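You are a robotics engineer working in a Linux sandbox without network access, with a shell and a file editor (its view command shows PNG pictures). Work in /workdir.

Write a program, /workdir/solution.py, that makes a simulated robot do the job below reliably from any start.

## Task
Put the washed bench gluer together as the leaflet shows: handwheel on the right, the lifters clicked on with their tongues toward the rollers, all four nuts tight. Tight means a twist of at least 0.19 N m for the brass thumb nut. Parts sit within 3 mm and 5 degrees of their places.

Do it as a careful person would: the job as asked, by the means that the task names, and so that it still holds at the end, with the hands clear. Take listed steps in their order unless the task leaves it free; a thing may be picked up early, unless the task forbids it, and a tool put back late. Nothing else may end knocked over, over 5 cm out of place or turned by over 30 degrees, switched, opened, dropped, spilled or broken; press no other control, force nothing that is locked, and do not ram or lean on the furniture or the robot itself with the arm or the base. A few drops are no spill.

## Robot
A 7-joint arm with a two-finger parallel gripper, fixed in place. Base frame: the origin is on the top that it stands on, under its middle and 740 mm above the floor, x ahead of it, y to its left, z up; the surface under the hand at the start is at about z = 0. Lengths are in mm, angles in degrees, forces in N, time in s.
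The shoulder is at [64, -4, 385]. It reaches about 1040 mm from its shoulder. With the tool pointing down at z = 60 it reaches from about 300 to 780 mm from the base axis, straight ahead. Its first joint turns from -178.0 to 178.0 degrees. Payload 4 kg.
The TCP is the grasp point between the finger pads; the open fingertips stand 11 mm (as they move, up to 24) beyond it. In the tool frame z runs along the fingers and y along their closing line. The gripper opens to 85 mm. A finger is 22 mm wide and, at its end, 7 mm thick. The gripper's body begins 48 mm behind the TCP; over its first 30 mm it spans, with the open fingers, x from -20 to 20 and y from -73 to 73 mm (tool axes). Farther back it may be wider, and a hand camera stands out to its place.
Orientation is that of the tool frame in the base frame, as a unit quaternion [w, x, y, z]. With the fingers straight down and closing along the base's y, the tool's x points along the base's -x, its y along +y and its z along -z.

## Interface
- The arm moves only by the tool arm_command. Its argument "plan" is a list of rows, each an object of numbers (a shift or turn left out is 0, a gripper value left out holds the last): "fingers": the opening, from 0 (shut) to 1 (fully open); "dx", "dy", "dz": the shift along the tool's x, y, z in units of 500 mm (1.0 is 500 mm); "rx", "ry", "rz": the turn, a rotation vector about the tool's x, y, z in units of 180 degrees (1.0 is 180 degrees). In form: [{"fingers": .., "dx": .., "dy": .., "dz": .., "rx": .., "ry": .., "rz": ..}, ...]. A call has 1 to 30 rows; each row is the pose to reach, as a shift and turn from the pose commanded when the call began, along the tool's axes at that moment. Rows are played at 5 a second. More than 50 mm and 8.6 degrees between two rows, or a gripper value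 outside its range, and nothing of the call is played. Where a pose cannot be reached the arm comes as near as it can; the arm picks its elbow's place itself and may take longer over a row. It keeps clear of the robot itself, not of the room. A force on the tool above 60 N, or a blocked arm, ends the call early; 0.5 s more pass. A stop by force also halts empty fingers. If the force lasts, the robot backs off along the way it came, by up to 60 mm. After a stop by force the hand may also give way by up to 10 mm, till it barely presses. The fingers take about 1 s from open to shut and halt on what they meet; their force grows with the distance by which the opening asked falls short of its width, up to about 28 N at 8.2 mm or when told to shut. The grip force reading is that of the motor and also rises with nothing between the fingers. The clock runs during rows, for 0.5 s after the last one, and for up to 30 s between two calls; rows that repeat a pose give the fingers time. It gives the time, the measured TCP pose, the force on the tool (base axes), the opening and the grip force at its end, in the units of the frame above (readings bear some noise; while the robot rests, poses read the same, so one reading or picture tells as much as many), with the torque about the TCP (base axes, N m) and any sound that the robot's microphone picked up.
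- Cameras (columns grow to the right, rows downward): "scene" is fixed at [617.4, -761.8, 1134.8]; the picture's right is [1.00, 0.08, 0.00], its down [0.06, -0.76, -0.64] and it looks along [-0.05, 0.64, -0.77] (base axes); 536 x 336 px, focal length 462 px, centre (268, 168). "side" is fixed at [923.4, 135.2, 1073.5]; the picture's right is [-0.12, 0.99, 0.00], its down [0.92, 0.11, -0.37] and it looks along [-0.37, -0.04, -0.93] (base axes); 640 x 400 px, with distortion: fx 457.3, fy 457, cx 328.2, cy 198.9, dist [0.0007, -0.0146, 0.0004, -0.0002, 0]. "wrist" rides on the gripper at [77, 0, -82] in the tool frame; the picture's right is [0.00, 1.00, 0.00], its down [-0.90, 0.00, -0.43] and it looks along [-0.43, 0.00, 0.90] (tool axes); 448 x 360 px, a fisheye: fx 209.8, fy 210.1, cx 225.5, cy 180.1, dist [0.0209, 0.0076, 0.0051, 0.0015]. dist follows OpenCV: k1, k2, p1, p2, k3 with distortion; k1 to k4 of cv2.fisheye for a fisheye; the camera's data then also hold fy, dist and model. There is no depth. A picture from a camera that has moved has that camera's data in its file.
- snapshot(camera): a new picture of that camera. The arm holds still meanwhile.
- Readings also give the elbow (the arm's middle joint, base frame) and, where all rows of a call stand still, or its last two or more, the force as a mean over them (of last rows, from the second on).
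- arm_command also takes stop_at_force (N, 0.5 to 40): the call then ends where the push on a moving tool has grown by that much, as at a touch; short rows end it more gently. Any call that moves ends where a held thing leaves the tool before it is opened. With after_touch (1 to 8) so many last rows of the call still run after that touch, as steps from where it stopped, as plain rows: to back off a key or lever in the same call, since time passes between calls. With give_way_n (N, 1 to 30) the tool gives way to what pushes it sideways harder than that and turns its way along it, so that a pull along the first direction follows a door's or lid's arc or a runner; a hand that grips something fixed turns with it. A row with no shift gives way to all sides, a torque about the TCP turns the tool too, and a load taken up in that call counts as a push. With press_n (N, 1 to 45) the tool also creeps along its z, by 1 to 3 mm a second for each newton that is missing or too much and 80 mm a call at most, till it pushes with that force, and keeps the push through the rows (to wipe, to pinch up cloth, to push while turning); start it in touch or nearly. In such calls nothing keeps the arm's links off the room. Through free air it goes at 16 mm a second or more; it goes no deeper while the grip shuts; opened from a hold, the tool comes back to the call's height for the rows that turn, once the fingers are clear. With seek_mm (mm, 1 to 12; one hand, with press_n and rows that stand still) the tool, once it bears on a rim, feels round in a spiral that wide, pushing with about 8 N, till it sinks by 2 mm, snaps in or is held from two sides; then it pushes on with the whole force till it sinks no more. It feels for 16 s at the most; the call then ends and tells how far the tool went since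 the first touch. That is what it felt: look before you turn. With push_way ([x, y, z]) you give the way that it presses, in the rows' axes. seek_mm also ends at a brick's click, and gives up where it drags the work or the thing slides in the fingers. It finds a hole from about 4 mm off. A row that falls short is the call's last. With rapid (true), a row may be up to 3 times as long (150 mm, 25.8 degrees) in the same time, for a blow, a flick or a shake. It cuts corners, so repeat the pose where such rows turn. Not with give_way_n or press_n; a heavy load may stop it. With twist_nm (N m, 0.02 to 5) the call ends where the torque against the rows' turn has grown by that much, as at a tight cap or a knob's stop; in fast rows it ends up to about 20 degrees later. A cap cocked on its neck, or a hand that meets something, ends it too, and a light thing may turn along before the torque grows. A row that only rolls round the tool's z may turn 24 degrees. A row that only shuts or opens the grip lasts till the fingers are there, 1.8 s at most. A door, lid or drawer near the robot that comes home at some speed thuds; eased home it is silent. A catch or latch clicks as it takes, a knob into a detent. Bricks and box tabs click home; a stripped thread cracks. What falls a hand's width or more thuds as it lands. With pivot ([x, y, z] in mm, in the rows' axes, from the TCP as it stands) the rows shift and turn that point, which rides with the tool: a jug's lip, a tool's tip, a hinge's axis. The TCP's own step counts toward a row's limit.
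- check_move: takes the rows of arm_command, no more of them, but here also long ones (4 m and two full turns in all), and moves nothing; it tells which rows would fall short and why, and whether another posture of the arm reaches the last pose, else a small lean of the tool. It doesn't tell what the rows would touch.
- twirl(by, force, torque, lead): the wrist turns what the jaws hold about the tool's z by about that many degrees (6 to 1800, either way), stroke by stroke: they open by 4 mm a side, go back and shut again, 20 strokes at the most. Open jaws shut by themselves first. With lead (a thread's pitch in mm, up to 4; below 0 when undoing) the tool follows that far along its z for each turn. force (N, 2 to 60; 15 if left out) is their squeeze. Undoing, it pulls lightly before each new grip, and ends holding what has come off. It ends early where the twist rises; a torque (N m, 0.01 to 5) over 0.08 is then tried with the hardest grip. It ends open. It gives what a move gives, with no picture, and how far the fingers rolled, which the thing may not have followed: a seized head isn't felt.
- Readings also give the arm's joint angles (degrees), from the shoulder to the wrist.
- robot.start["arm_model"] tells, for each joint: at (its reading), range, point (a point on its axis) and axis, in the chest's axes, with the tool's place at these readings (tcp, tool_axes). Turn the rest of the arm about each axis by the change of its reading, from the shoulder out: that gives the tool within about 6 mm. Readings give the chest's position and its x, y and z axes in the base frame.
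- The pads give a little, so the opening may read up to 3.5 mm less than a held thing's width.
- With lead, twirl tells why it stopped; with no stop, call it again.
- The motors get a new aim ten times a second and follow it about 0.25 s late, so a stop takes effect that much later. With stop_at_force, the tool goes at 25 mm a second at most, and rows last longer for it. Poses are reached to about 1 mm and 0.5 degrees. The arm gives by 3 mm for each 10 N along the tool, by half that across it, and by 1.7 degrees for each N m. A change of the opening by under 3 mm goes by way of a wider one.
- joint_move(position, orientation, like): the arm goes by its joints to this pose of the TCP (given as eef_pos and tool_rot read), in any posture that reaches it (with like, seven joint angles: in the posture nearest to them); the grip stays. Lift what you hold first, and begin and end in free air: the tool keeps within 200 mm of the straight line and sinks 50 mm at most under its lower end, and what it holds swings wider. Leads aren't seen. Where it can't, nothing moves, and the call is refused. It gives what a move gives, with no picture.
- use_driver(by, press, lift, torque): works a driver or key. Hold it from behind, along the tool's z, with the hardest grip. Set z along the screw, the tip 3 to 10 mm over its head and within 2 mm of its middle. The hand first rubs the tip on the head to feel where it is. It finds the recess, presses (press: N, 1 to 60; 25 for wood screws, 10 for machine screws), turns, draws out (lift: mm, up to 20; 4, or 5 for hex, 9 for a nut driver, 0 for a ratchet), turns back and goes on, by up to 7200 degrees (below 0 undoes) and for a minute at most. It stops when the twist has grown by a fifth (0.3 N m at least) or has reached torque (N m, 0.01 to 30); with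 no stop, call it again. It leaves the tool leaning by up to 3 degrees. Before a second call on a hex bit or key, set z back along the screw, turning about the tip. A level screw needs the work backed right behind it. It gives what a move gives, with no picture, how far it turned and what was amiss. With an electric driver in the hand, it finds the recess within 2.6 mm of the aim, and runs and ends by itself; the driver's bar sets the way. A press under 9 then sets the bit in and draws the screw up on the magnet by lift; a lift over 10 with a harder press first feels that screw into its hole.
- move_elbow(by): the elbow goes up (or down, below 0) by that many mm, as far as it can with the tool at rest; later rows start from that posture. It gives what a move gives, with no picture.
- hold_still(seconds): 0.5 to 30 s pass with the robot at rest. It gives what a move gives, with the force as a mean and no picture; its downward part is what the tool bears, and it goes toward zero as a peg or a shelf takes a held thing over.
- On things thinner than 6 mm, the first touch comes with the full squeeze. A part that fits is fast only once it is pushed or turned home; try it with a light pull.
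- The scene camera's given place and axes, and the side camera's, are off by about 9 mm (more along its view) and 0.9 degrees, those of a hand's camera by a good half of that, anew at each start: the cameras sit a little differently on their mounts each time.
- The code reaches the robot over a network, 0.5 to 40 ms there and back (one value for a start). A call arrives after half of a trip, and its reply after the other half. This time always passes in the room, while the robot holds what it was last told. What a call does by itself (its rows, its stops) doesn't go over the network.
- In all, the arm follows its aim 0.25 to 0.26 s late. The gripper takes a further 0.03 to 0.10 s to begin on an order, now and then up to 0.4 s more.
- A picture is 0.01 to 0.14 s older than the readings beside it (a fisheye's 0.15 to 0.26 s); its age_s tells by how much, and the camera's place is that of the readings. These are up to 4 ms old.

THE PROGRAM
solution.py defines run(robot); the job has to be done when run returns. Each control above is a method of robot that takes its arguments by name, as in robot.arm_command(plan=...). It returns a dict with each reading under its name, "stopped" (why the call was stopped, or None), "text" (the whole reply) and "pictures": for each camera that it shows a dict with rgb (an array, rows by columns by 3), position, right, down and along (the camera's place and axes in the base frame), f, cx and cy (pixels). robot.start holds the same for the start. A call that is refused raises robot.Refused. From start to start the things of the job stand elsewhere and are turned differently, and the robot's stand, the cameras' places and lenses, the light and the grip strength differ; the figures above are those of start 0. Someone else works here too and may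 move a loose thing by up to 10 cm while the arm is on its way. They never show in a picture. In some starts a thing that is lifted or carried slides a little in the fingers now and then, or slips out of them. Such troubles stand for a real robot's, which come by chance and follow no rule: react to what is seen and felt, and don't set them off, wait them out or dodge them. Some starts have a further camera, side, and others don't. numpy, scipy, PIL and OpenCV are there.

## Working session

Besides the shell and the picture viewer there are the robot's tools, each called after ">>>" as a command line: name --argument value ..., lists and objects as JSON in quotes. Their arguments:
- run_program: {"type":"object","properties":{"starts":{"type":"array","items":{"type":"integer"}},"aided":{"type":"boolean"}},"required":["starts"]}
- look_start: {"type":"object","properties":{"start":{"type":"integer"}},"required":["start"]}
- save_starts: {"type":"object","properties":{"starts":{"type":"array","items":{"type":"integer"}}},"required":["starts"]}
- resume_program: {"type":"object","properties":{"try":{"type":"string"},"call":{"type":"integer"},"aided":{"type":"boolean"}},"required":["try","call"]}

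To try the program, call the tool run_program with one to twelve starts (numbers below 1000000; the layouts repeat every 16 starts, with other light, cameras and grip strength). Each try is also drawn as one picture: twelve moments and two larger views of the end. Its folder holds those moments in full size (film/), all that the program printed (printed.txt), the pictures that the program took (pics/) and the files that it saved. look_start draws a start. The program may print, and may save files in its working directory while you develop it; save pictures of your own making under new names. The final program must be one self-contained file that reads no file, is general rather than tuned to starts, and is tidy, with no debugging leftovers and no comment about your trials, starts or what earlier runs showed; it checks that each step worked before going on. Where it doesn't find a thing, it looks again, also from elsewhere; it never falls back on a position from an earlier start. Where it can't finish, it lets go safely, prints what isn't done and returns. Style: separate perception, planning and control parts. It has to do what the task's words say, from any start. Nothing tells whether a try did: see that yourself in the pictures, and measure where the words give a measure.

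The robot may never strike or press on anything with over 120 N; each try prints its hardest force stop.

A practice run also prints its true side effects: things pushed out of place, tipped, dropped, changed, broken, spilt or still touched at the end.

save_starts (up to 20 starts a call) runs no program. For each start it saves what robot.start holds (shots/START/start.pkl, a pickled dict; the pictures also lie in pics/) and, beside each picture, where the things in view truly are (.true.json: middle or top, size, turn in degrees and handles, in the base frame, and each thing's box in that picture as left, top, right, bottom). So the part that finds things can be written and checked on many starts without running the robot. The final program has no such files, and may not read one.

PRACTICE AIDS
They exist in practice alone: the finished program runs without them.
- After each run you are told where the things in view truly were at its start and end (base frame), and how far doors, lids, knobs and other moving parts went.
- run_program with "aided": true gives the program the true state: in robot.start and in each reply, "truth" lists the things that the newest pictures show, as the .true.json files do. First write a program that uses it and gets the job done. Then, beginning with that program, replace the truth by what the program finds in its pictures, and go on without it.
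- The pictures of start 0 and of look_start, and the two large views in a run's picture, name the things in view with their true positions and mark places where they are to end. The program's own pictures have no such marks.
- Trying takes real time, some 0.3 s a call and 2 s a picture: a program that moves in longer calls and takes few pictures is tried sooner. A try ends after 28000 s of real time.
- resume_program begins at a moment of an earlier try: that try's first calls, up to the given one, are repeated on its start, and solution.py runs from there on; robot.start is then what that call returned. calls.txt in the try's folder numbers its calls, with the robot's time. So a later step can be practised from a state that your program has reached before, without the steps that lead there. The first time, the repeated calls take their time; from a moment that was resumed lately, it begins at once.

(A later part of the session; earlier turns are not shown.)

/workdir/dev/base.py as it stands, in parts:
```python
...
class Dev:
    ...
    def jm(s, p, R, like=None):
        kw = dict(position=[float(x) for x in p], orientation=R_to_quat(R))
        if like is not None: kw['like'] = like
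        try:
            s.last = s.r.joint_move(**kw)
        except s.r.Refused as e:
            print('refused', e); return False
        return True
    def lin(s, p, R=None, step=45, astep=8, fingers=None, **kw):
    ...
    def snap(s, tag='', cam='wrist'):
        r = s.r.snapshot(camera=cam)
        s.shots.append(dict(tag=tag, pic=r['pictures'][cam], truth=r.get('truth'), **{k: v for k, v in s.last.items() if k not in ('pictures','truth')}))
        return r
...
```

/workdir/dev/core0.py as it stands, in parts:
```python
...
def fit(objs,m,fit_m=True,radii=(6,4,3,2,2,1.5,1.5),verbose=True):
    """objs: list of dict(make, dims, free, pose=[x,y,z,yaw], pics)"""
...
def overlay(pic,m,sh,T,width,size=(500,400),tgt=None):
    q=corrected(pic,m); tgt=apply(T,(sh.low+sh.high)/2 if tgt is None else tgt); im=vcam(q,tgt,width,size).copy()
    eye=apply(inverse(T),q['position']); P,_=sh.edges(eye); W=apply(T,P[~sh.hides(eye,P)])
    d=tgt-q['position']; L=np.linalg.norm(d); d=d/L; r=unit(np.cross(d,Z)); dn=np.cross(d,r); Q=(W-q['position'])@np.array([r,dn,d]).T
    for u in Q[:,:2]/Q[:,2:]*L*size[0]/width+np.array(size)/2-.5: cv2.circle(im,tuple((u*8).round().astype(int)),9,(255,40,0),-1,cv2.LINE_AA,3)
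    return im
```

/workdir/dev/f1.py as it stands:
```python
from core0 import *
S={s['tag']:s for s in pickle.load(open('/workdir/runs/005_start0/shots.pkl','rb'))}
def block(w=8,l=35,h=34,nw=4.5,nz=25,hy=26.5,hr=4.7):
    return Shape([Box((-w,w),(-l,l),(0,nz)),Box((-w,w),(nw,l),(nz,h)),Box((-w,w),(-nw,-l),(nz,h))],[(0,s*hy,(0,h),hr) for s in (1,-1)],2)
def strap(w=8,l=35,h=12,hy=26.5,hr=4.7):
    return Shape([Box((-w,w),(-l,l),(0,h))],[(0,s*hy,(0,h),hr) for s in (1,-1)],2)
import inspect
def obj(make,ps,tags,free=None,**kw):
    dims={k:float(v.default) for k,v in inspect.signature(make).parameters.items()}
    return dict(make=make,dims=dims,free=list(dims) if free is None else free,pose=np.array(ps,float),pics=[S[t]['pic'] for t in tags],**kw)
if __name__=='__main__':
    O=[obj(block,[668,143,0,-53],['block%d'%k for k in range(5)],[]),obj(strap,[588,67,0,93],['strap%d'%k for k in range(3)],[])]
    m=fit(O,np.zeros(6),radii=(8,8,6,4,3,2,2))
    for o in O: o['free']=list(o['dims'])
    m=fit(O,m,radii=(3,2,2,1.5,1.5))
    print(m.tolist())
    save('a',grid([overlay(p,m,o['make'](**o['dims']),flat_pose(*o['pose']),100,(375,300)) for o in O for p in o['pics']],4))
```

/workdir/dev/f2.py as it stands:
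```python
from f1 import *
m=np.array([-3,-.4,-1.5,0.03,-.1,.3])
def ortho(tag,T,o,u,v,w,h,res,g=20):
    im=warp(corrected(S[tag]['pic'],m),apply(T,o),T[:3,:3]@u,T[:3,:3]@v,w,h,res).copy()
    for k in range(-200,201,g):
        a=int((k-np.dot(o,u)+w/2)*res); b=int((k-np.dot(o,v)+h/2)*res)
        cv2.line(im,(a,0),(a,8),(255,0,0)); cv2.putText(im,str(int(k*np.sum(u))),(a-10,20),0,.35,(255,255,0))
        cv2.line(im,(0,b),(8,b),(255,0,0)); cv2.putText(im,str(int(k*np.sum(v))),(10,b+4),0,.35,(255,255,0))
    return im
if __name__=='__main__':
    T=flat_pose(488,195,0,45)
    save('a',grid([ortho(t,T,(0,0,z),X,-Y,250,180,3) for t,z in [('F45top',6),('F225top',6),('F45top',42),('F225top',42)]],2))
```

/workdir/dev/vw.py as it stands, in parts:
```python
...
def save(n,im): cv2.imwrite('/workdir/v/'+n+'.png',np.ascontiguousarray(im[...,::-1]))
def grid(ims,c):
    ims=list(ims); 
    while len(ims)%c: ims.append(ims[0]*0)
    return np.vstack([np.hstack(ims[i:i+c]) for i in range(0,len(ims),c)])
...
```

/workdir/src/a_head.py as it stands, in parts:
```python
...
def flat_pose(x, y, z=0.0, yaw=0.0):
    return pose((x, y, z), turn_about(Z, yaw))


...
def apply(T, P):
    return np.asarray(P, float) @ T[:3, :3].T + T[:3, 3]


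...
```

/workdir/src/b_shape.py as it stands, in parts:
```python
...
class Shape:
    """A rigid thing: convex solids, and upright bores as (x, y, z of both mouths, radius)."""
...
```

View /workdir/v/a.png

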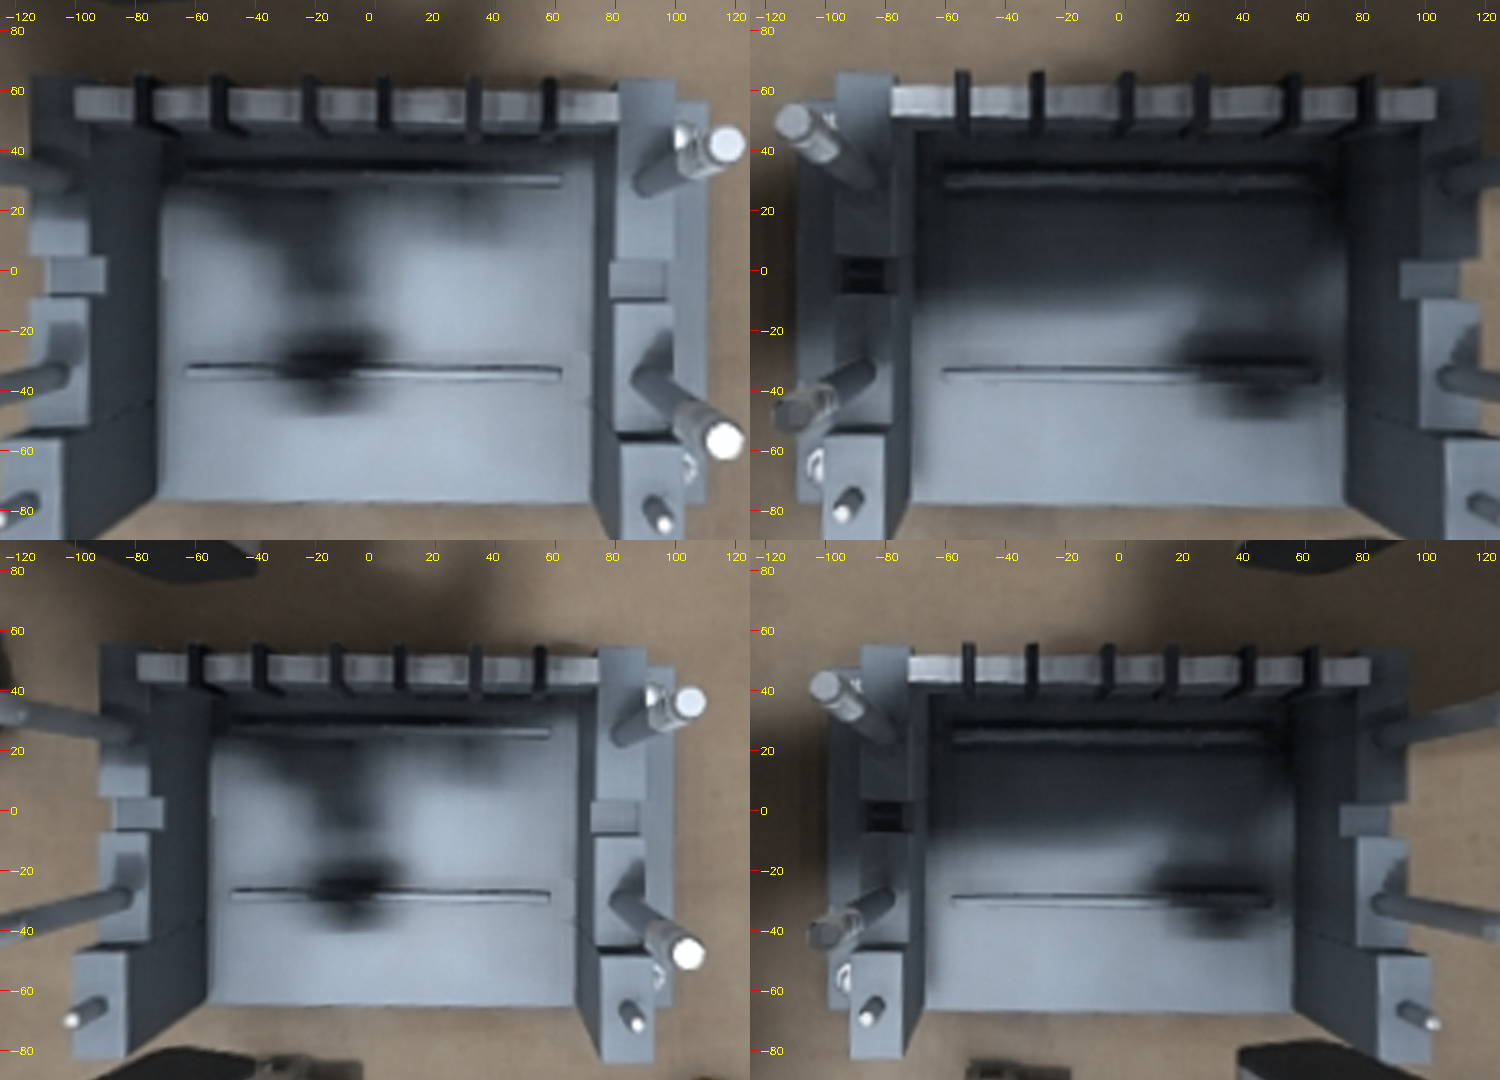

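```bash
cd /workdir/dev; cat > f3.py <<'EOF'
from f1 import *
def frame(px=108,py0=-75,py1=57,pz=6,wi=70,wo=86,wz=52,wy1=54,pady=-39,pady0=-71,padz=65,nw=4.5,nz=43,sx=78,sy=26,sr=4,sz=118,piny=-57,pinz=76,pinr=2.5,by0=41,by1=49,bz0=51,bz1=59,cp=42,cg=8,ct=3.5,cy0=38,cy1=52,cz0=48,cz1=62,rx=60,r0=29,r1=32,rz=9):
    s=[Box((-px,px),(py0,py1),(0,pz)),Box((-wi,wi),(by0,by1),(bz0,bz1))]
    for k in (1,-1):
        xs=(k*wi,k*wo)
        s+=[Box(xs,(pady,wy1),(pz,nz)),Box(xs,(pady,-nw),(nz,wz)),Box(xs,(nw,wy1),(nz,wz)),Box(xs,(pady0,pady),(pz,padz)),Rod(2,(k*sx,piny),(padz,pinz),pinr),Box((-rx,rx),(k*r0,k*r1),(pz,rz))]
        s+=[Rod(2,(k*sx,j*sy),(wz,sz),sr) for j in (1,-1)]
        s+=[Box((j*cp+k*cg,j*cp+k*(cg+ct)),(cy0,cy1),(cz0,cz1)) for j in (-1,0,1)]
    return Shape(s,[],3)
if __name__=='__main__':
    m=np.array([-3,-.4,-1.5,0.03,-.1,.3])
    tags=[t for t in S if t[0]=='F']
    p=apply(flat_pose(488,195,0,45),[1.4,-2,0])
    O=[obj(frame,[p[0],p[1],0,45],tags)]
    fit(O,m,False,radii=(5,4,3))
    m=fit(O,m,radii=(3,2,2,1.5,1.5))
    print(m.tolist()); o=O[0]
    pickle.dump((m,o['dims'],o['pose']),open('frame.pkl','wb'))
    save('a',grid([overlay(S[t]['pic'],m,o['make'](**o['dims']),flat_pose(*o['pose']),270,(760,560),(0,-5,45)) for t in ['F-45top','F135','Fl','Fb2']],2))
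EOF
time python3 f3.py
```

```text
mount [-3.   -0.4  -1.5   0.03 -0.1   0.3 ] [1.79 1.79 1.79 1.79 1.79 1.79] med [0.42 0.4  0.52 0.55 0.36 0.37 0.32 0.32 0.46 0.62 0.5  0.72]
frame [490.34 193.42   0.    44.57] px=108.67(0.04) py0=-74.47(0.03) py1=58.67(0.05) pz=9.07(0.05) wi=71.28(0.02) wo=87.02(0.03) wz=51.43(0.03) wy1=54.42(0.04) pady=-40.69(0.03) pady0=-72.85(0.03) padz=62.46(0.04) nw=5.50(0.02) nz=42.14(0.08) sx=78.90(0.02) sy=26.33(0.01) sr=3.71(0.01) sz=116.49(0.04) piny=-56.59(0.03) pinz=74.92(0.08) pinr=2.27(0.02) by0=41.64(0.02) by1=49.73(0.02) bz0=57.27(0.04) bz1=57.27(0.04) cp=42.64(0.02) cg=7.73(0.02) ct=4.06(0.03) cy0=39.34(0.03) cy1=52.53(0.03) cz0=42.72(0.13) cz1=60.22(0.06) rx=61.29(0.08) r0=29.92(0.02) r1=32.20(0.03) rz=9.83(0.12)
mount [-3.6  -0.45  0.62 -0.11  0.41 -0.51] [0.03 0.03 0.04 0.02 0.02 0.02] med [0.21 0.15 0.26 0.23 0.25 0.17 0.22 0.2  0.22 0.26 0.17 0.19]
frame [490.14 193.68   0.    45.09] px=107.10(0.05) py0=-73.25(0.04) py1=57.34(0.06) pz=10.69(0.06) wi=70.08(0.02) wo=85.72(0.03) wz=52.17(0.05) wy1=53.70(0.04) pady=-40.20(0.04) pady0=-71.71(0.03) padz=63.13(0.05) nw=5.46(0.03) nz=43.07(0.09) sx=77.94(0.02) sy=25.97(0.01) sr=3.80(0.01) sz=115.29(0.06) piny=-55.95(0.03) pinz=73.25(0.14) pinr=2.88(0.02) by0=41.00(0.02) by1=48.96(0.02) bz0=57.75(0.06) bz1=57.75(0.06) cp=41.91(0.02) cg=7.90(0.02) ct=3.42(0.03) cy0=38.21(0.03) cy1=51.49(0.04) cz0=43.11(0.13) cz1=62.15(0.06) rx=60.46(1.79) r0=29.25(1.79) r1=31.38(1.79) rz=10.09(1.79)
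[-3.600488754096958, -0.4526621494204293, 0.6207676530979965, -0.10888823349666472, 0.4130611207937791, -0.5054873156270274]
real	0m44.414s
user	1m23.112s
sys	0m1.225s
```

View /workdir/v/a.png

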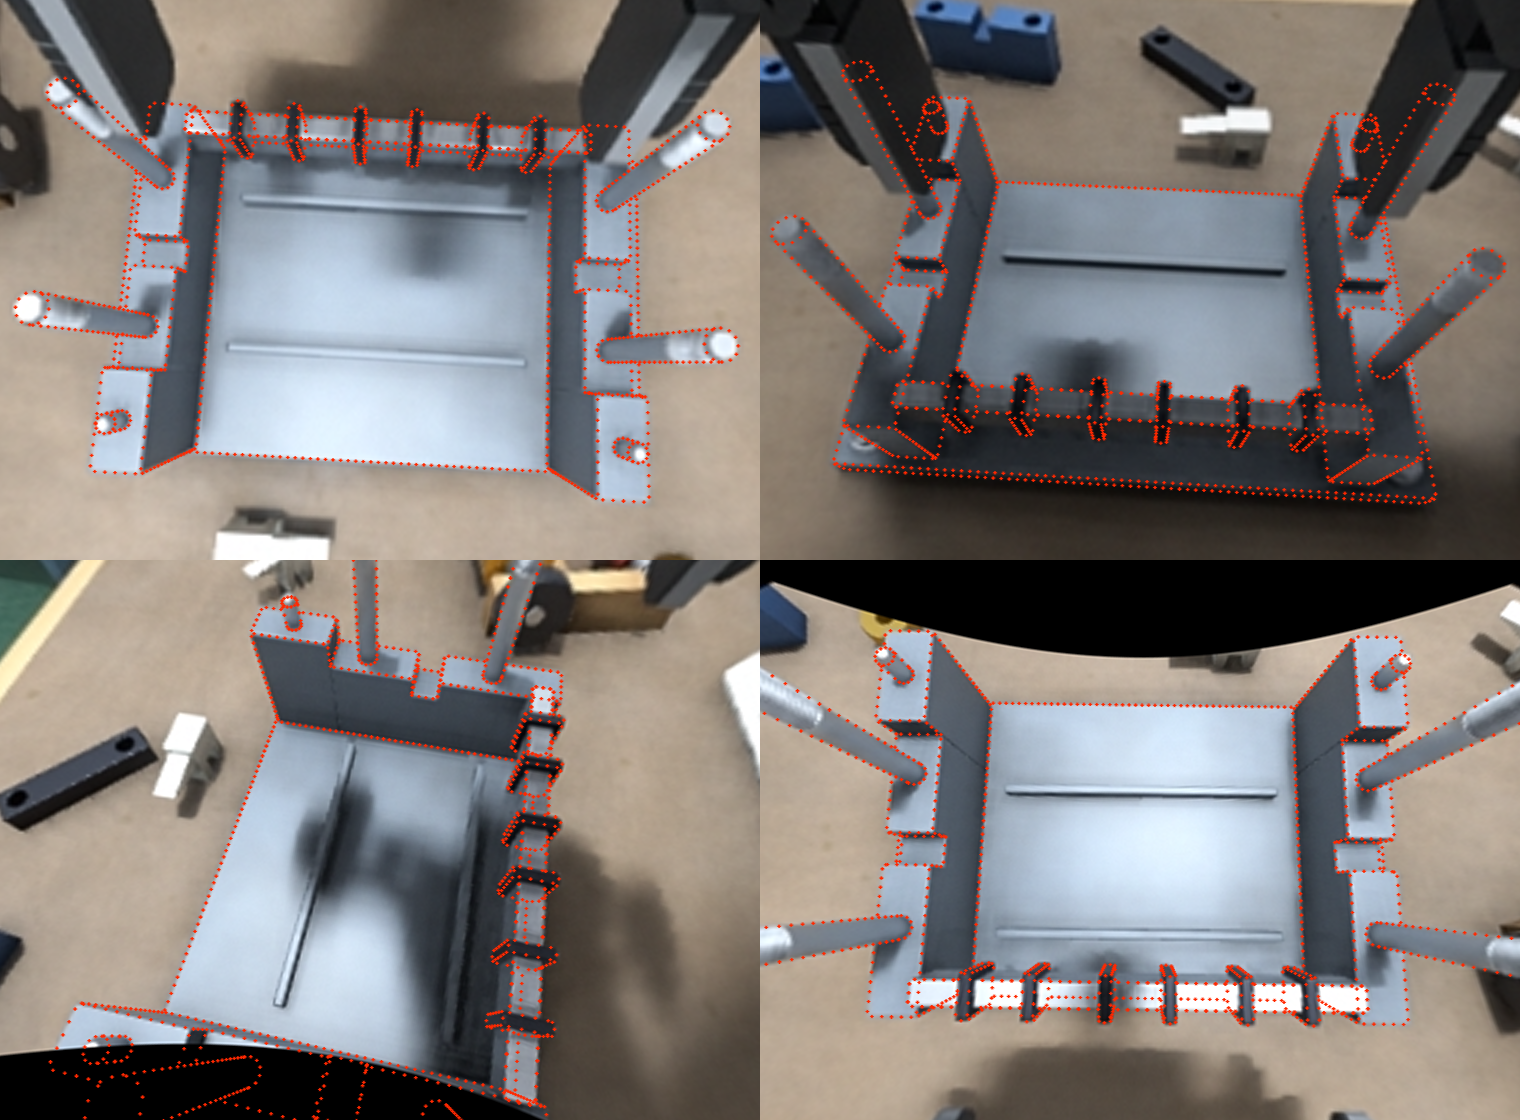

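```bash
cd /workdir/dev; export OMP_NUM_THREADS=1 OPENBLAS_NUM_THREADS=1; cat > f4.py <<'EOF'
from f2 import *
m=np.array([-3.6,-.45,.6,-.11,.41,-.5])
import f2; f2.m=m
if __name__=='__main__':
    T=flat_pose(436,-11,0,97)
    ims=[ortho('lifter0',T,(7,0,12),Y,-Z,60,40,8,5),ortho('lifter3',T,(-7,0,12),Y,-Z,60,40,8,5),ortho('lifter1',T,(0,0,24),Y,X,60,40,8,5)]
    T=flat_pose(625,446,0,53)
    i2=[ortho('table1',T,(0,0,17),X,-Y,180,80,4,10),ortho('table2',T,(0,0,17),X,-Y,180,80,4,10)]
    T=flat_pose(300,36,0,60)
    i3=[ortho('rollers4',T,(0,30,25),X,-Y,240,130,3,10),ortho('rollers1',T,(0,30,25),X,-Y,240,130,3,10)]
    save('a',np.vstack([np.hstack(ims),np.hstack(i2),np.hstack(i3)]))
EOF
python3 f4.py
```

```text
(no output)
```

View /workdir/v/a.png

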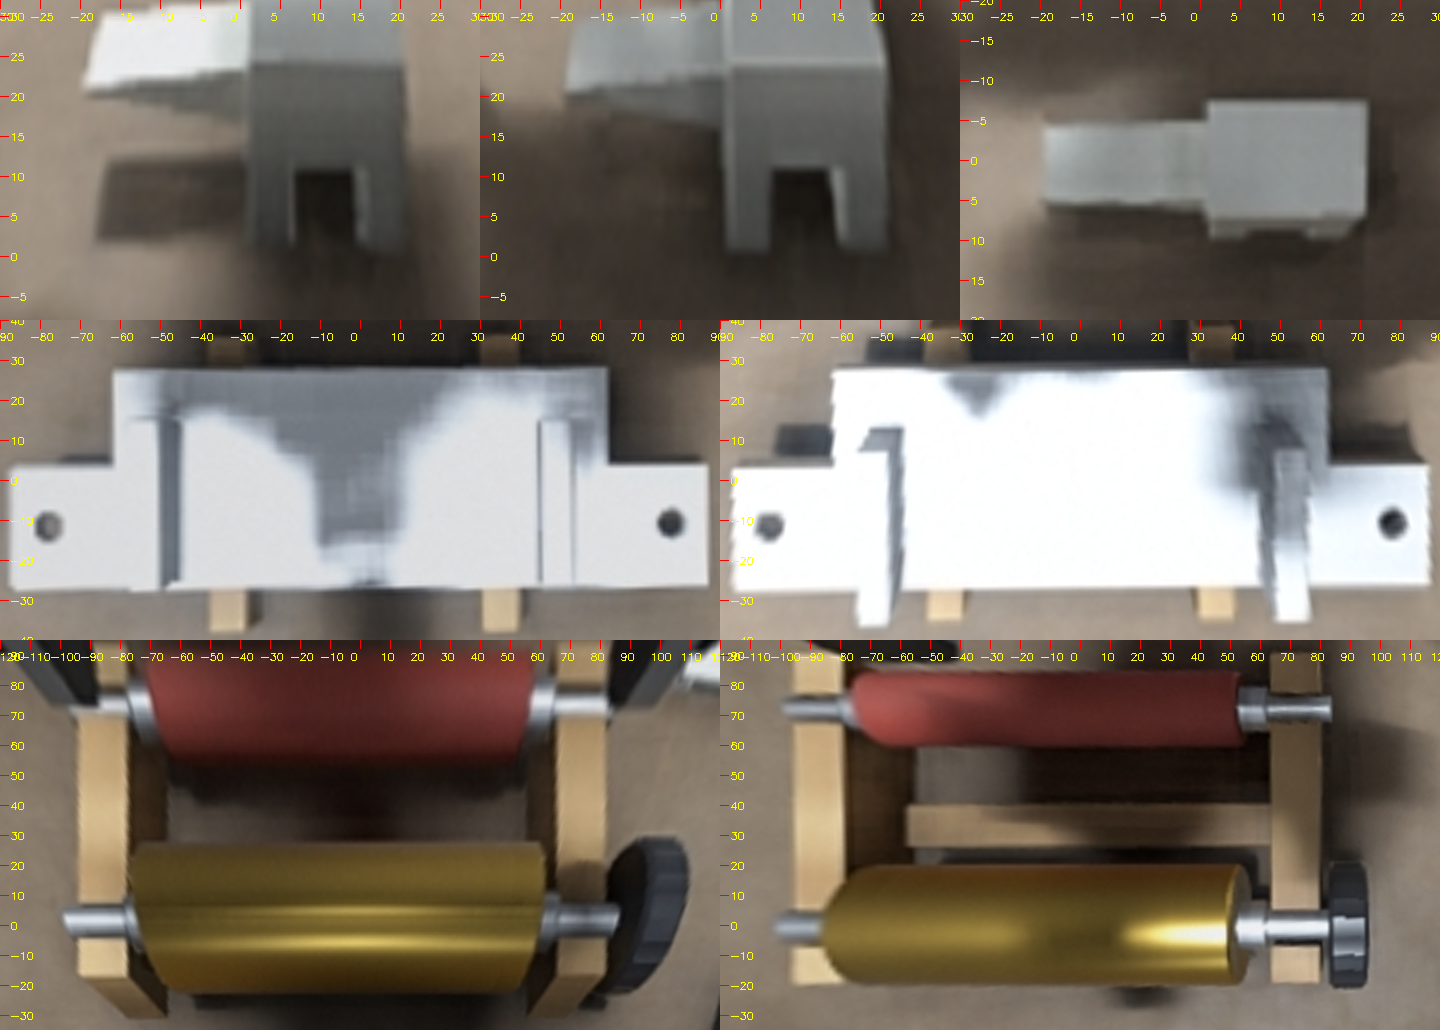

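```bash
cd /workdir/dev; export OMP_NUM_THREADS=1 OPENBLAS_NUM_THREADS=1; cat > f5.py <<'EOF'
from f3 import *
def frame(px=107,py0=-73,py1=57,pz=10,wi=70,wo=86,wz=52,wy1=54,pady=-40,pady0=-72,padz=63,nw=5.5,nz=43,sx=78,sy=26,sr=3.8,sz=115,piny=-56,pinz=74,pinr=2.7,bx=76,by0=41,by1=49,bz0=46,bz1=58,cp=42,cg=8,ct=3.4,cy0=38.2,cy1=51.5,cz0=43,cz1=62,rx=60,r0=29.3,r1=32,rz=13):
    s=[Box((-px,px),(py0,py1),(0,pz)),Box((-bx,bx),(by0,by1),(bz0,bz1))]
    for k in (1,-1):
        xs=(k*wi,k*wo)
        s+=[Box(xs,(pady,wy1),(pz,nz)),Box(xs,(pady,-nw),(nz,wz)),Box(xs,(nw,wy1),(nz,wz)),Box(xs,(pady0,pady),(pz,padz)),Rod(2,(k*sx,piny),(padz,pinz),pinr),Box((-rx,rx),(k*r0,k*r1),(pz,rz))]
        s+=[Rod(2,(k*sx,j*sy),(wz,sz),sr) for j in (1,-1)]
        s+=[Box((j*cp+k*cg,j*cp+k*(cg+ct)),(cy0,cy1),(cz0,cz1)) for j in (-1,0,1)]
    return Shape(s,[],3)
def lifter(w=7,l=10,h=24,sw=4.2,sh=11,tw=5,tl=31,t0=14,t1=21,e0=18,e1=19):
    def taper(c):
        tip=c[:,1]<-l-1; c[tip,2]=np.where(c[tip,2]>(t0+t1)/2,e1,e0); return c
    return Shape([Box((-w,w),(-l,l),(sh,h)),Box((-w,w),(sw,l),(0,sh)),Box((-w,w),(-sw,-l),(0,sh)),Box((-tw,tw),(-tl,-l),(t0,t1),corners=taper)],[],1.5)
def table(ex=87,mx=62,y0=-16,ye=16,y1=39,t=5,f0=45,f1=50,fy=26,fz=19,hx=78,hr=3.4):
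    return Shape([Box((-ex,ex),(y0,ye),(0,t)),Box((-mx,mx),(ye,y1),(0,t))]+[Box((k*f0,k*f1),(y0,fy),(t,fz)) for k in (1,-1)],[(k*hx,0,(0,t),hr) for k in (1,-1)],3)
def trough(l=68.5,w=28,h=28,t=2,b=2):
    return Shape([Box((-l,l),(-w,w),(0,b))]+[Box((-l,l),(k*w,k*(w-t)),(b,h)) for k in (1,-1)]+[Box((k*l,k*(l-t)),(-w+t,w-t),(b,h)) for k in (1,-1)],[],3)
def glue(l=60,r=20,cl=69,cr=7,sl=90,sr=5,h0=89,h1=101,hr=21):
    return Shape([Rod(0,(0,0),(-l,l),r),Rod(0,(0,0),(-cl,cl),cr),Rod(0,(0,0),(-sl,h0+1),sr),Rod(0,(0,0),(h0,h1),hr)],[],3)
def rubber(l=60,r=12,cl=69,cr=6,sl=90,sr=4):
    return Shape([Rod(0,(0,0),(-l,l),r),Rod(0,(0,0),(-cl,cl),cr),Rod(0,(0,0),(-sl,sl),sr)],[],3)
def nut(r=12.5,h=12,hr=4.3):
    return Shape([Rod(2,(0,0),(0,h),r)],[(0,0,(0,h),hr)],2)
if __name__=='__main__':
    m=np.array([-3.6,-.45,.6,-.11,.41,-.5])
    def at(x,y,z,yaw,d): return list(apply(flat_pose(x,y,z,yaw),d))+[yaw]
    tg=lambda n:[t for t in S if t.startswith(n)]
    O=[obj(frame,[490.14,193.68,0,45.09],tg('F')),obj(block,[666.72,142.15,0,-53.95],tg('block'),freez=1),obj(strap,[586.81,66.25,0,92.16],tg('strap')),
       obj(lifter,at(436,-11,0,97,[0,10.8,0]),tg('lifter'),freez=1),obj(table,at(625,446,12,53,[0,-11.2,0]),tg('table'),freez=1),obj(trough,[303,-153,0,72],tg('trough')),
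       obj(glue,at(300,36,25,60,[-6,0,0]),tg('rollers'),freez=1),obj(rubber,[235,67,24,60],tg('rollers'),freez=1),obj(nut,[660,199,0,0],tg('block'))]
    O[4]['free'].remove('y0')
    fr=[o['free'] for o in O]
    for o in O: o['free']=[]
    fit(O,m,False,radii=(4,3,2),verbose=False)
    for o,f in zip(O,fr): o['free']=f
    m=fit(O,m,radii=(2,2,1.5,1.5,1.5))
    print(m.tolist())
    ims=[]
    for i,k,w in [(3,0,60),(3,3,60),(4,1,200),(5,3,170),(5,0,170),(6,1,220),(7,2,220),(8,0,50)]:
        o=O[i]; ims.append(overlay(o['pics'][k],m,o['make'](**o['dims']),flat_pose(*o['pose']),w,(375,300)))
    save('a',grid(ims,4))
EOF
time python3 f5.py
```

```text
mount [-3.61 -0.47  0.68 -0.11  0.41 -0.5 ] [0.02 0.03 0.04 0.01 0.01 0.02] med [0.19 0.17 0.26 0.23 0.27 0.15 0.23 0.2  0.23 0.27 0.18 0.18 0.25 0.19 0.21 0.21 0.3  0.11 0.39 0.13 0.22 0.22 0.27 0.21 0.09 0.17 0.19 0.25 0.41 0.51 0.31 0.56 0.17
 0.14 0.25 0.2  0.2  0.24 0.45 0.13 0.48 0.42 0.37]
frame [490.14 193.69   0.    45.08] px=107.10(0.05) py0=-73.26(0.04) py1=57.35(0.06) pz=10.64(0.06) wi=70.08(0.02) wo=85.73(0.03) wz=52.12(0.04) wy1=53.67(0.05) pady=-40.20(0.04) pady0=-71.71(0.03) padz=63.08(0.05) nw=5.46(0.03) nz=43.03(0.09) sx=77.94(0.02) sy=25.97(0.01) sr=3.80(0.01) sz=115.12(0.05) piny=-55.98(0.03) pinz=71.24(0.12) pinr=2.94(0.02) bx=75.20(0.26) by0=40.97(0.02) by1=48.93(0.03) bz0=42.59(0.09) bz1=57.74(0.06) cp=41.88(0.02) cg=7.85(0.02) ct=3.50(0.03) cy0=38.24(0.03) cy1=51.45(0.04) cz0=43.16(0.15) cz1=62.08(0.06) rx=59.96(0.08) r0=29.35(0.03) r1=32.17(0.03) rz=16.83(0.11)
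block [666.69 142.15   0.72 -53.41] w=7.89(0.02) l=34.72(0.03) h=33.47(0.10) nw=4.20(0.04) nz=24.32(0.13) hy=25.96(0.05) hr=4.50(0.04)
strap [586.86  66.26   0.    92.77] w=7.77(0.03) l=34.88(0.05) h=11.76(0.05) hy=26.01(0.07) hr=4.51(0.06)
lifter [425.39 -12.5    1.08  96.8 ] w=7.04(0.02) l=9.95(0.03) h=23.13(0.13) sw=3.86(0.07) sh=9.59(0.20) tw=5.12(0.03) tl=31.11(0.05) t0=12.97(0.19) t1=20.40(0.15) e0=17.39(0.17) e1=17.71(0.15)
table [633.93 439.57  12.45  53.21] ex=86.64(0.06) mx=61.66(0.06) ye=14.59(0.06) y1=38.75(0.06) t=5.14(0.20) f0=44.22(0.05) f1=51.23(0.06) fy=25.35(0.09) fz=18.24(0.20) hx=77.60(0.09) hr=3.40(0.06)
trough [ 303.39 -153.66    0.     72.51] l=67.52(0.05) w=27.97(0.04) h=27.44(0.09) t=1.69(0.05) b=3.36(0.09)
glue [296.8   31.02  25.08  60.02] l=59.14(0.06) r=19.98(0.03) cl=68.70(0.12) cr=8.01(0.08) sl=89.16(0.29) sr=4.79(0.06) h0=89.01(0.08) h1=100.76(0.08) hr=19.71(0.06)
rubber [234.72  67.17  23.98  60.  ] l=59.76(0.10) r=11.98(0.04) cl=67.84(0.16) cr=7.02(0.08) sl=89.42(0.13) sr=4.09(0.07)
nut [660.16 198.6    0.    -0.02] r=12.00(0.03) h=12.23(0.06) hr=4.33(0.06)
[-3.605553585498683, -0.4679699090812354, 0.6774015693979051, -0.10689682437365433, 0.4097450911600108, -0.49911866588564235]
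real	0m30.364s
user	0m29.576s
sys	0m0.760s
```

View /workdir/v/a.png

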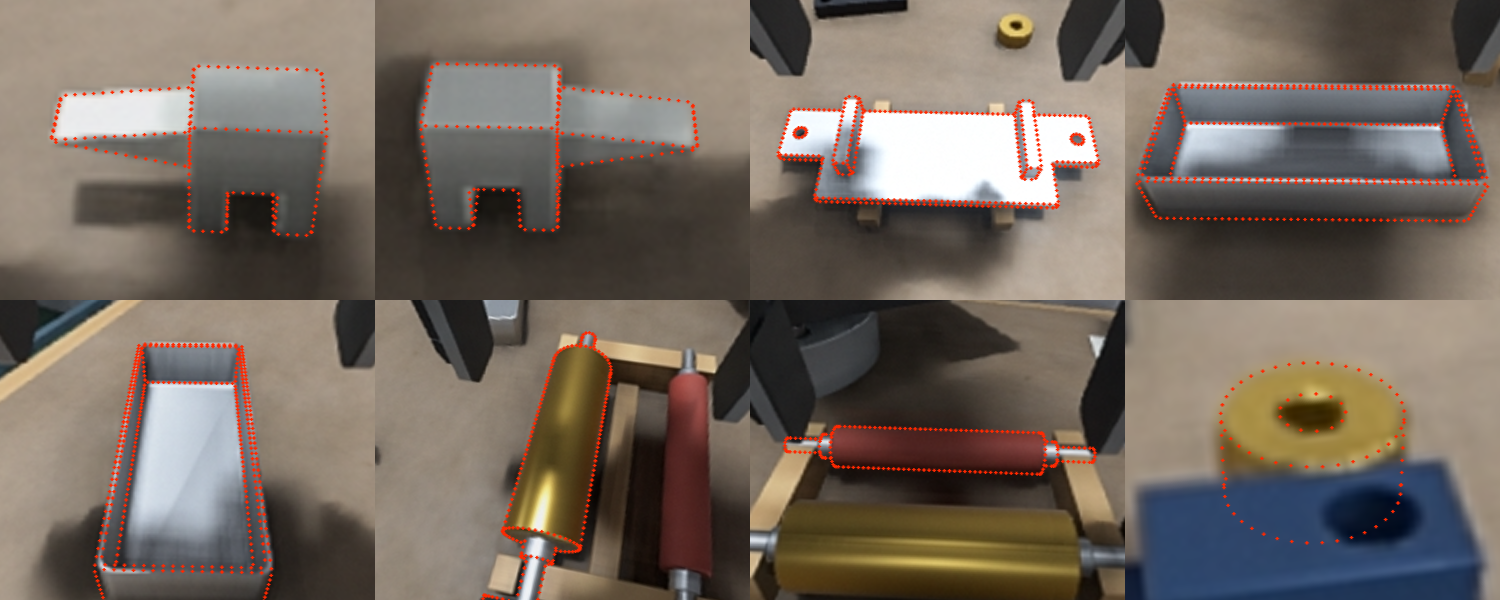

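```bash
cd /workdir
cd dev; cat > c1.py <<'EOF'
from core0 import *
def bench(rgb):
    L=np.log(cv2.GaussianBlur(rgb,(0,0),1).astype(np.float32)+6); a=L[...,0]-L[...,2]; b=L[...,1]-(L[...,0]+L[...,2])/2
    ok=(a>.12)&(a<.8)&(np.abs(b)<.12)&(L[...,1]>np.log(45))
    H,ea,eb=np.histogram2d(a[ok],b[ok],(68,24),((.12,.8),(-.12,.12))); H=cv2.GaussianBlur(H,(0,0),1.5); i,j=np.unravel_index(H.argmax(),H.shape)
    near=ok&(np.abs(a-ea[i])<.06)&(np.abs(b-eb[j])<.03)
    return np.median(rgb[near],0),np.median(a[near]),np.median(b[near]),a,b,L
ims=[]
for s in range(16):
    d=pickle.load(open(f'/workdir/shots/{s}/start.pkl','rb')); out=[]
    for c in ('scene','wrist','side'):
        col,a0,b0,a,b,L=bench(d['pictures'][c]['rgb']); out.append('%s %.2f %.2f'%(col,a0,b0))
        if c=='scene' and s in (3,6,12): ims+=[d['pictures'][c]['rgb'],cv2.applyColorMap(np.clip((a-a0)*160+128,0,255).astype(np.uint8),cv2.COLORMAP_TURBO)[...,::-1],cv2.applyColorMap(np.clip((b-b0)*400+128,0,255).astype(np.uint8),cv2.COLORMAP_TURBO)[...,::-1]]
    print(s,out)
save('a',grid(ims,3))
EOF
python3 c1.py; ls -l --time-style=full-iso ../runs/005_start0 | cut -c30-
```

```text
0 ['[162. 144. 123.] 0.26 0.02', '[163. 148. 133.] 0.19 0.01', '[159. 141. 121.] 0.26 0.01']
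1 ['[146. 121.  96.] 0.39 0.02', '[174. 141. 110.] 0.43 0.01', '[146. 114.  85.] 0.50 0.02']
2 ['[154. 135. 113.] 0.29 0.02', '[159. 137. 113.] 0.32 0.02', '[155. 130. 105.] 0.37 0.02']
3 ['[195. 173. 151.] 0.24 0.00', '[135. 119. 102.] 0.26 0.01', '[127. 108.  94.] 0.29 -0.01']
4 ['[151. 127. 102.] 0.37 0.02', '[172. 143. 115.] 0.38 0.01', '[125. 100.  80.] 0.42 0.00']
5 ['[147. 121.  98.] 0.38 0.00', '[135. 118.  99.] 0.29 0.01', '[131. 112.  92.] 0.33 0.01']
6 ['[144. 123.  96.] 0.38 0.05', '[199. 170. 130.] 0.40 0.05', '[150. 127. 100.] 0.39 0.04']
7 ['[130. 116.  99.] 0.25 0.02', '[122. 104.  86.] 0.33 0.01', '[142. 123. 103.] 0.31 0.02']
8 ['[153. 125.  97.] 0.43 0.02', '[172. 139. 108.] 0.44 0.02', '[153. 125.  95.] 0.45 0.03']
9 ['[150. 128. 100.] 0.38 0.04', '[157. 142. 113.] 0.31 0.06', '[138. 117.  90.] 0.41 0.04']
10 ['[151. 130. 104.] 0.35 0.03', '[144. 124. 101.] 0.33 0.02', '[139. 116.  93.] 0.38 0.02']
11 ['[155. 127. 106.] 0.36 -0.01', '[171. 150. 129.] 0.27 0.00', '[137. 119. 103.] 0.27 0.00']
12 ['[193. 157. 130.] 0.38 -0.01', '[169. 150. 133.] 0.23 -0.00', '[133. 115. 100.] 0.27 0.00']
13 ['[152. 137. 117.] 0.25 0.02', '[149. 138. 118.] 0.22 0.03', '[137. 122. 104.] 0.26 0.02']
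14 ['[158. 135. 108.] 0.36 0.03', '[134. 112.  90.] 0.37 0.02', '[150. 125. 101.] 0.37 0.01']
15 ['[148. 129. 107.] 0.31 0.02', '[125. 112.  96.] 0.25 0.02', '[134. 116.  98.] 0.30 0.01']

3692 1970-01-01 00:00:00.000000000 +0000 calls.txt
4096 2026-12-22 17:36:12.450575199 +0000 film
9592 1970-01-01 00:00:00.000000000 +0000 film.png
4096 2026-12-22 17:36:03.369026232 +0000 pics
3388 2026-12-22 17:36:04.075742934 +0000 printed.txt
6286 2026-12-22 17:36:04.094575574 +0000 shots.pkl
4358 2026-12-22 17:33:25.931663721 +0000 solution.py
```

View /workdir/v/a.png

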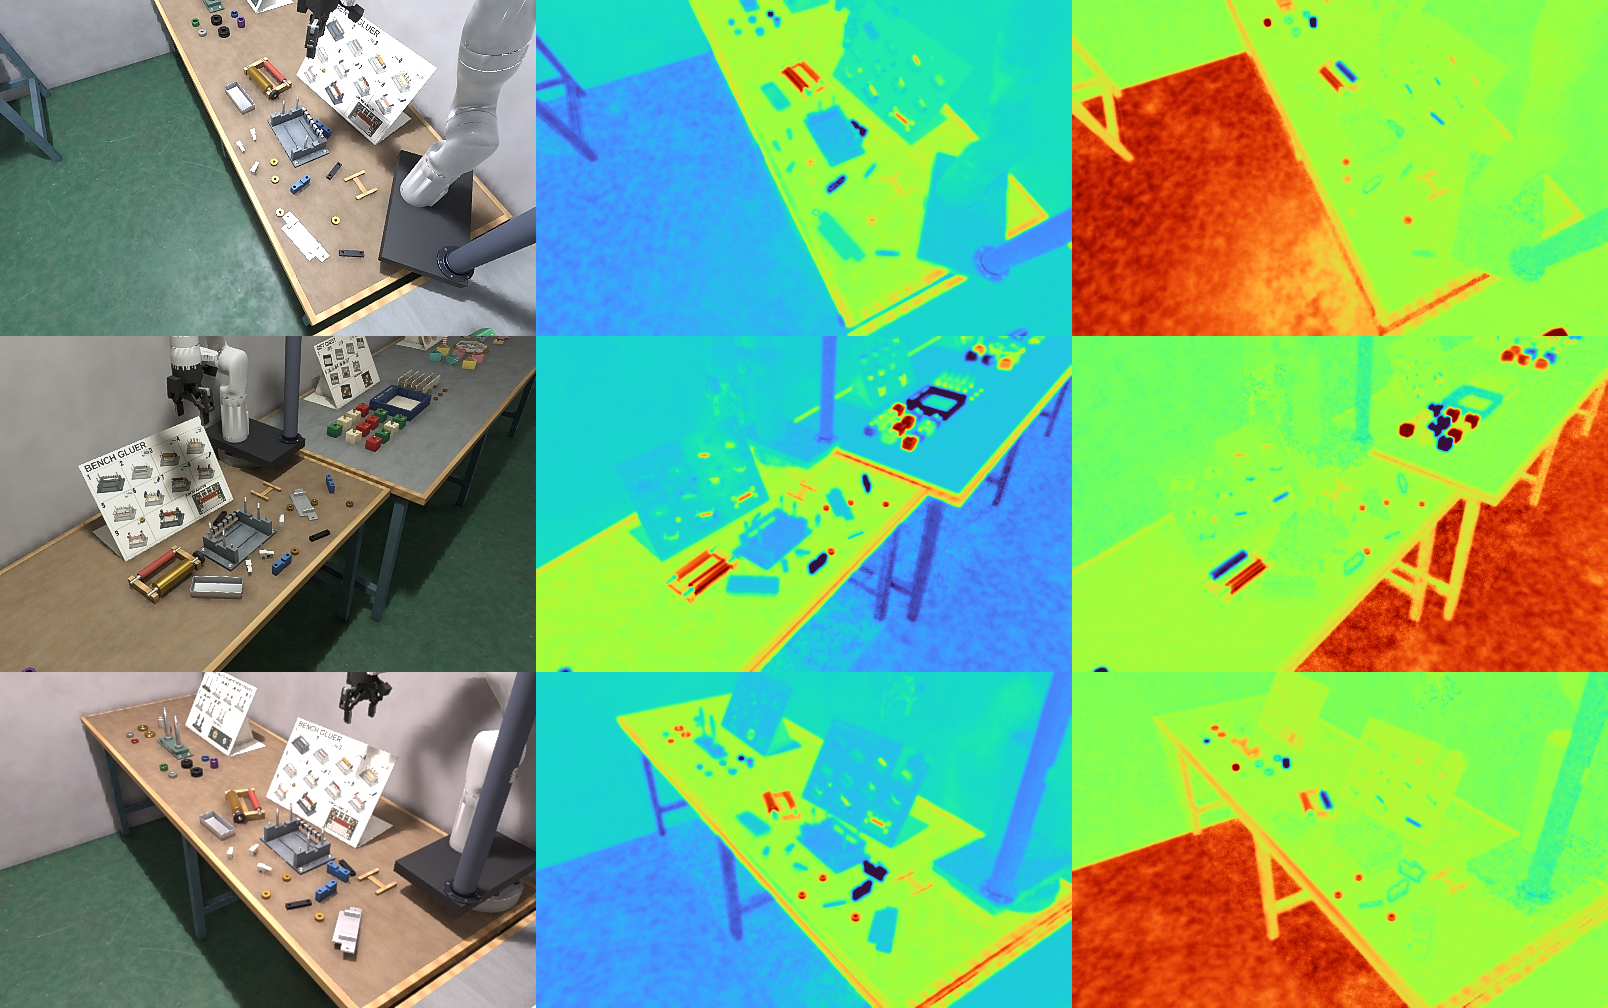

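```bash
cd /workdir; cat > dev/e3.py <<'EOF'
def run(robot):
    np.set_printoptions(suppress=True, precision=2, linewidth=160)
    d = Dev(robot)
    def cmd(rows, **kw):
        d.last = robot.arm_command(plan=rows, **kw); return d.last
    def hold(t=0.5):
        d.last = robot.hold_still(seconds=t); return d.last
    def down(yaw):
        c, s = np.cos(np.radians(yaw)), np.sin(np.radians(yaw))
        return np.array([[c, s, 0], [s, -c, 0], [0, 0, -1.]])
    d.lin([480, -60, 380], down(150))
    print('after move', d.p, d.last['joint angles'])
    for i in range(5): hold(); print(' hold', d.p, d.last['tool_rot'], d.last['clock'])
    for y in range(130, -260, -40):
        d.lin(d.p, down(y)); print(y, d.p, d.last['joint angles'], d.last['elbow'], d.last["joints allow a turn about the tool's z of"], d.last['stopped'])
    for y in (-170, -90, 0): d.lin(d.p, down(y))
    print(d.last['joint angles'])
    d.lin([450, -130, 120], down(0)); hold(1.5); print(d.p, d.last['joint angles'])
    for ax in ('dx', 'dy', 'dz'):
        for s in (0.3, 0.3, 0.3, -0.3, -0.3, 1, -1, 3, -3):
            p0 = d.p; cmd([{ax: s / 500}]); p1 = d.p; hold(); print(ax, s, p1 - p0, d.p - p0)
    print(robot.check_move(plan=[dict(dx=1.0), dict(dx=-0.5), dict(dx=-0.2)]))
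    for w in (1, 0.8, 0.65, 0.47, 0.3, 0.18, 0.0):
        d.lin([450, -130, 33], down(0)); cmd([dict(fingers=w)]); hold(1)
        d.snap('w%.2f' % w)
        r = cmd([dict(dz=(i + 1) * 1.0 / 500) for i in range(28)], stop_at_force=3)
        p1, f1 = d.p, r['force']; hold(1)
        print(w, r['gripper_width'], r['grip_force'], p1, f1, d.p, d.last['force'], r['stopped'])
    d.lin([450, -130, 300], down(0))
    cam = robot.start['pictures']['side']; A = np.array(cam['along']); Dn = np.array(cam['down']); Rt = np.array(cam['right'])
    p = np.array(cam['position']) + A * 330 + Dn * 40
    for tag, R in [('face', np.array([-A, np.cross(Dn, -A), Dn]).T), ('edge', np.array([Rt, np.cross(Dn, Rt), Dn]).T)]:
        if d.jm(p, R):
            for w in (1, 0.25):
                cmd([dict(fingers=w)]); hold(1); d.snap(tag + str(w), 'side')
    d.save()
EOF
cat dev/base.py dev/e3.py > solution.py
```

```text
(no output)
```

>>> run_program --starts '[0]'

```text
start 0: the program ran to its end; ended at 168 s after 133 calls; force stops 0; side effects: none; picture: runs/006_start0/film.png
truly, at the start (base frame, mm): glue trough middle [304.0, -152.0, 14.0], turned 72.0 degrees; brass glue roller middle [301.0, 37.0, 25.0], turned -30.0 degrees; rubber feed roller middle [236.0, 68.0, 24.0], turned -30.0 degrees; blue bearing block middle [668.0, 143.0, 17.0], turned -53.0 degrees; black top strap middle [775.0, 414.0, 6.0], turned 153.0 degrees; blue bearing block middle [717.0, 260.0, 17.0], turned -38.0 degrees; black top strap middle [588.0, 67.0, 6.0], turned 93.0 degrees; feed table middle [626.0, 447.0, 22.0], turned 53.0 degrees; brass thumb nut middle [661.0, 200.0, 6.0], turned 121.0 degrees; brass thumb nut middle [682.0, 339.0, 6.0], turned 6.0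 degrees; brass thumb nut middle [805.0, 226.0, 6.0], turned 138.0 degrees; brass thumb nut middle [814.0, 496.0, 6.0], turned 102.0 degrees; white sheet lifter middle [437.0, -10.0, 12.0], turned 97.0 degrees; white sheet lifter middle [542.0, 95.0, 12.0], turned 135.0 degrees; white sheet lifter middle [752.0, 164.0, 12.0], turned 17.0 degrees; leaflet middle [316.0, 422.0, 133.0], turned 53.0 degrees
truly, at the end (base frame, mm): glue trough middle [304.0, -152.0, 14.0], turned 72.0 degrees; brass glue roller middle [301.0, 37.0, 25.0], turned -30.0 degrees; rubber feed roller middle [236.0, 68.0, 24.0], turned -30.0 degrees; blue bearing block middle [668.0, 143.0, 17.0], turned -53.0 degrees; black top strap middle [775.0, 414.0, 6.0], turned 153.0 degrees; blue bearing block middle [717.0, 260.0, 17.0], turned -38.0 degrees; black top strap middle [588.0, 67.0, 6.0], turned 93.0 degrees; feed table middle [626.0, 447.0, 22.0], turned 53.0 degrees; brass thumb nut middle [661.0, 200.0, 6.0], turned 121.0 degrees; brass thumb nut middle [682.0, 339.0, 6.0], turned 6.0 degrees; brass thumb nut middle [805.0, 226.0, 6.0], turned 138.0 degrees; brass thumb nut middle [814.0, 496.0, 6.0], turned 102.0 degrees; white sheet lifter middle [437.0, -10.0, 12.0], turned 97.0 degrees; white sheet lifter middle [542.0, 95.0, 12.0], turned 135.0 degrees; white sheet lifter middle [752.0, 164.0, 12.0], turned 17.0 degrees
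0. 0. 0.]
dy -1 [-0.3  0.4  0.3] [-0.2  0.4  0.3]
dy 3 [-1.5 -3.   1.1] [-1.5 -2.9  0.8]
dy -3 [ 0.2  2.7 -1.2] [ 0.2  2.5 -1.2]
dz 0.3 [0. 0. 0.] [0. 0. 0.]
dz 0.3 [0. 0. 0.] [0. 0. 0.]
dz 0.3 [0. 0. 0.] [0. 0. 0.]
dz -0.3 [0. 0. 0.] [0. 0. 0.]
dz -0.3 [0. 0. 0.] [0. 0. 0.]
dz 1 [0. 0. 0.] [0. 0. 0.]
dz -1 [0. 0. 0.] [0. 0. 0.]
dz 3 [-0.3  1.2 -3.4] [ 0.   1.1 -3. ]
dz -3 [ 1.  -0.2  3.5] [ 0.7 -0.1  3. ]
{'stopped': None, 'text': 'would fall short: row 1, 2, 3 (row 1: joint 4 at its end (1 is at the shoulder); short by 169.0 mm and 0.0 degrees; another posture of the arm reaches the last pose)', 'would fall short': 'row 1, 2, 3 (row 1: joint 4 at its end (1 is at the shoulder); short by 169.0 mm and 0.0 degrees; another posture of the arm reaches the last pose)', 'pictures': {}}
1 84.9 0.4 [ 450.3 -129.8   10.8] [0.1, 0.5, 0.6] [ 450.4 -129.7   10.8] [0.6, -1.1, 0.2] stopped in row 25: the force on the tool changed by as much as was asked; the commanded pose now lies on the row's line, as far along as the tool got
0.8 68.2 0.1 [ 448.2 -130.2   17. ] [1.1, -0.2, 1.2] [ 447.4 -130.5   17. ] [0.4, -0.7, -0.7] stopped in row 20: the force on the tool changed by as much as was asked; the commanded pose now lies on the row's line, as far along as the tool got
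0.65 55.0 0.1 [ 451.5 -131.2   20.1] [-0.1, -1.0, 1.6] [ 451.6 -130.9   20.1] [-0.7, -0.5, -0.3] stopped in row 15: the force on the tool changed by as much as was asked; the commanded pose now lies on the row's line, as far along as the tool got
0.47 40.3 0.0 [ 450.1 -129.1   22.6] [-0.4, 0.1, 0.5] [ 450.1 -129.    22.6] [0.3, -0.3, 0.3] stopped in row 14: the force on the tool changed by as much as was asked; the commanded pose now lies on the row's line, as far along as the tool got
0.3 25.3 0.0 [ 450.3 -130.8   24. ] [-0.7, 0.3, -0.4] [ 449.9 -129.7   23.8] [-0.1, -0.2, 1.0] stopped in row 11: the force on the tool changed by as much as was asked; the commanded pose now lies on the row's line, as far along as the tool got
0.18 15.1 0.1 [ 450.2 -130.2   24.6] [-0.4, -0.2, 0.9] [ 450.2 -129.4   24.3] [-0.7, 0.6, -0.2] stopped in row 10: the force on the tool changed by as much as was asked; the commanded pose now lies on the row's line, as far along as the tool got
0.0 0.3 20.7 [ 450.2 -131.1   24. ] [0.2, 0.4, -0.1] [ 450.3 -132.    24.1] [0.1, 0.5, 0.9] stopped in row 11: the force on the tool changed by as much as was asked; the commanded pose now lies on the row's line, as far along as the tool got
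```

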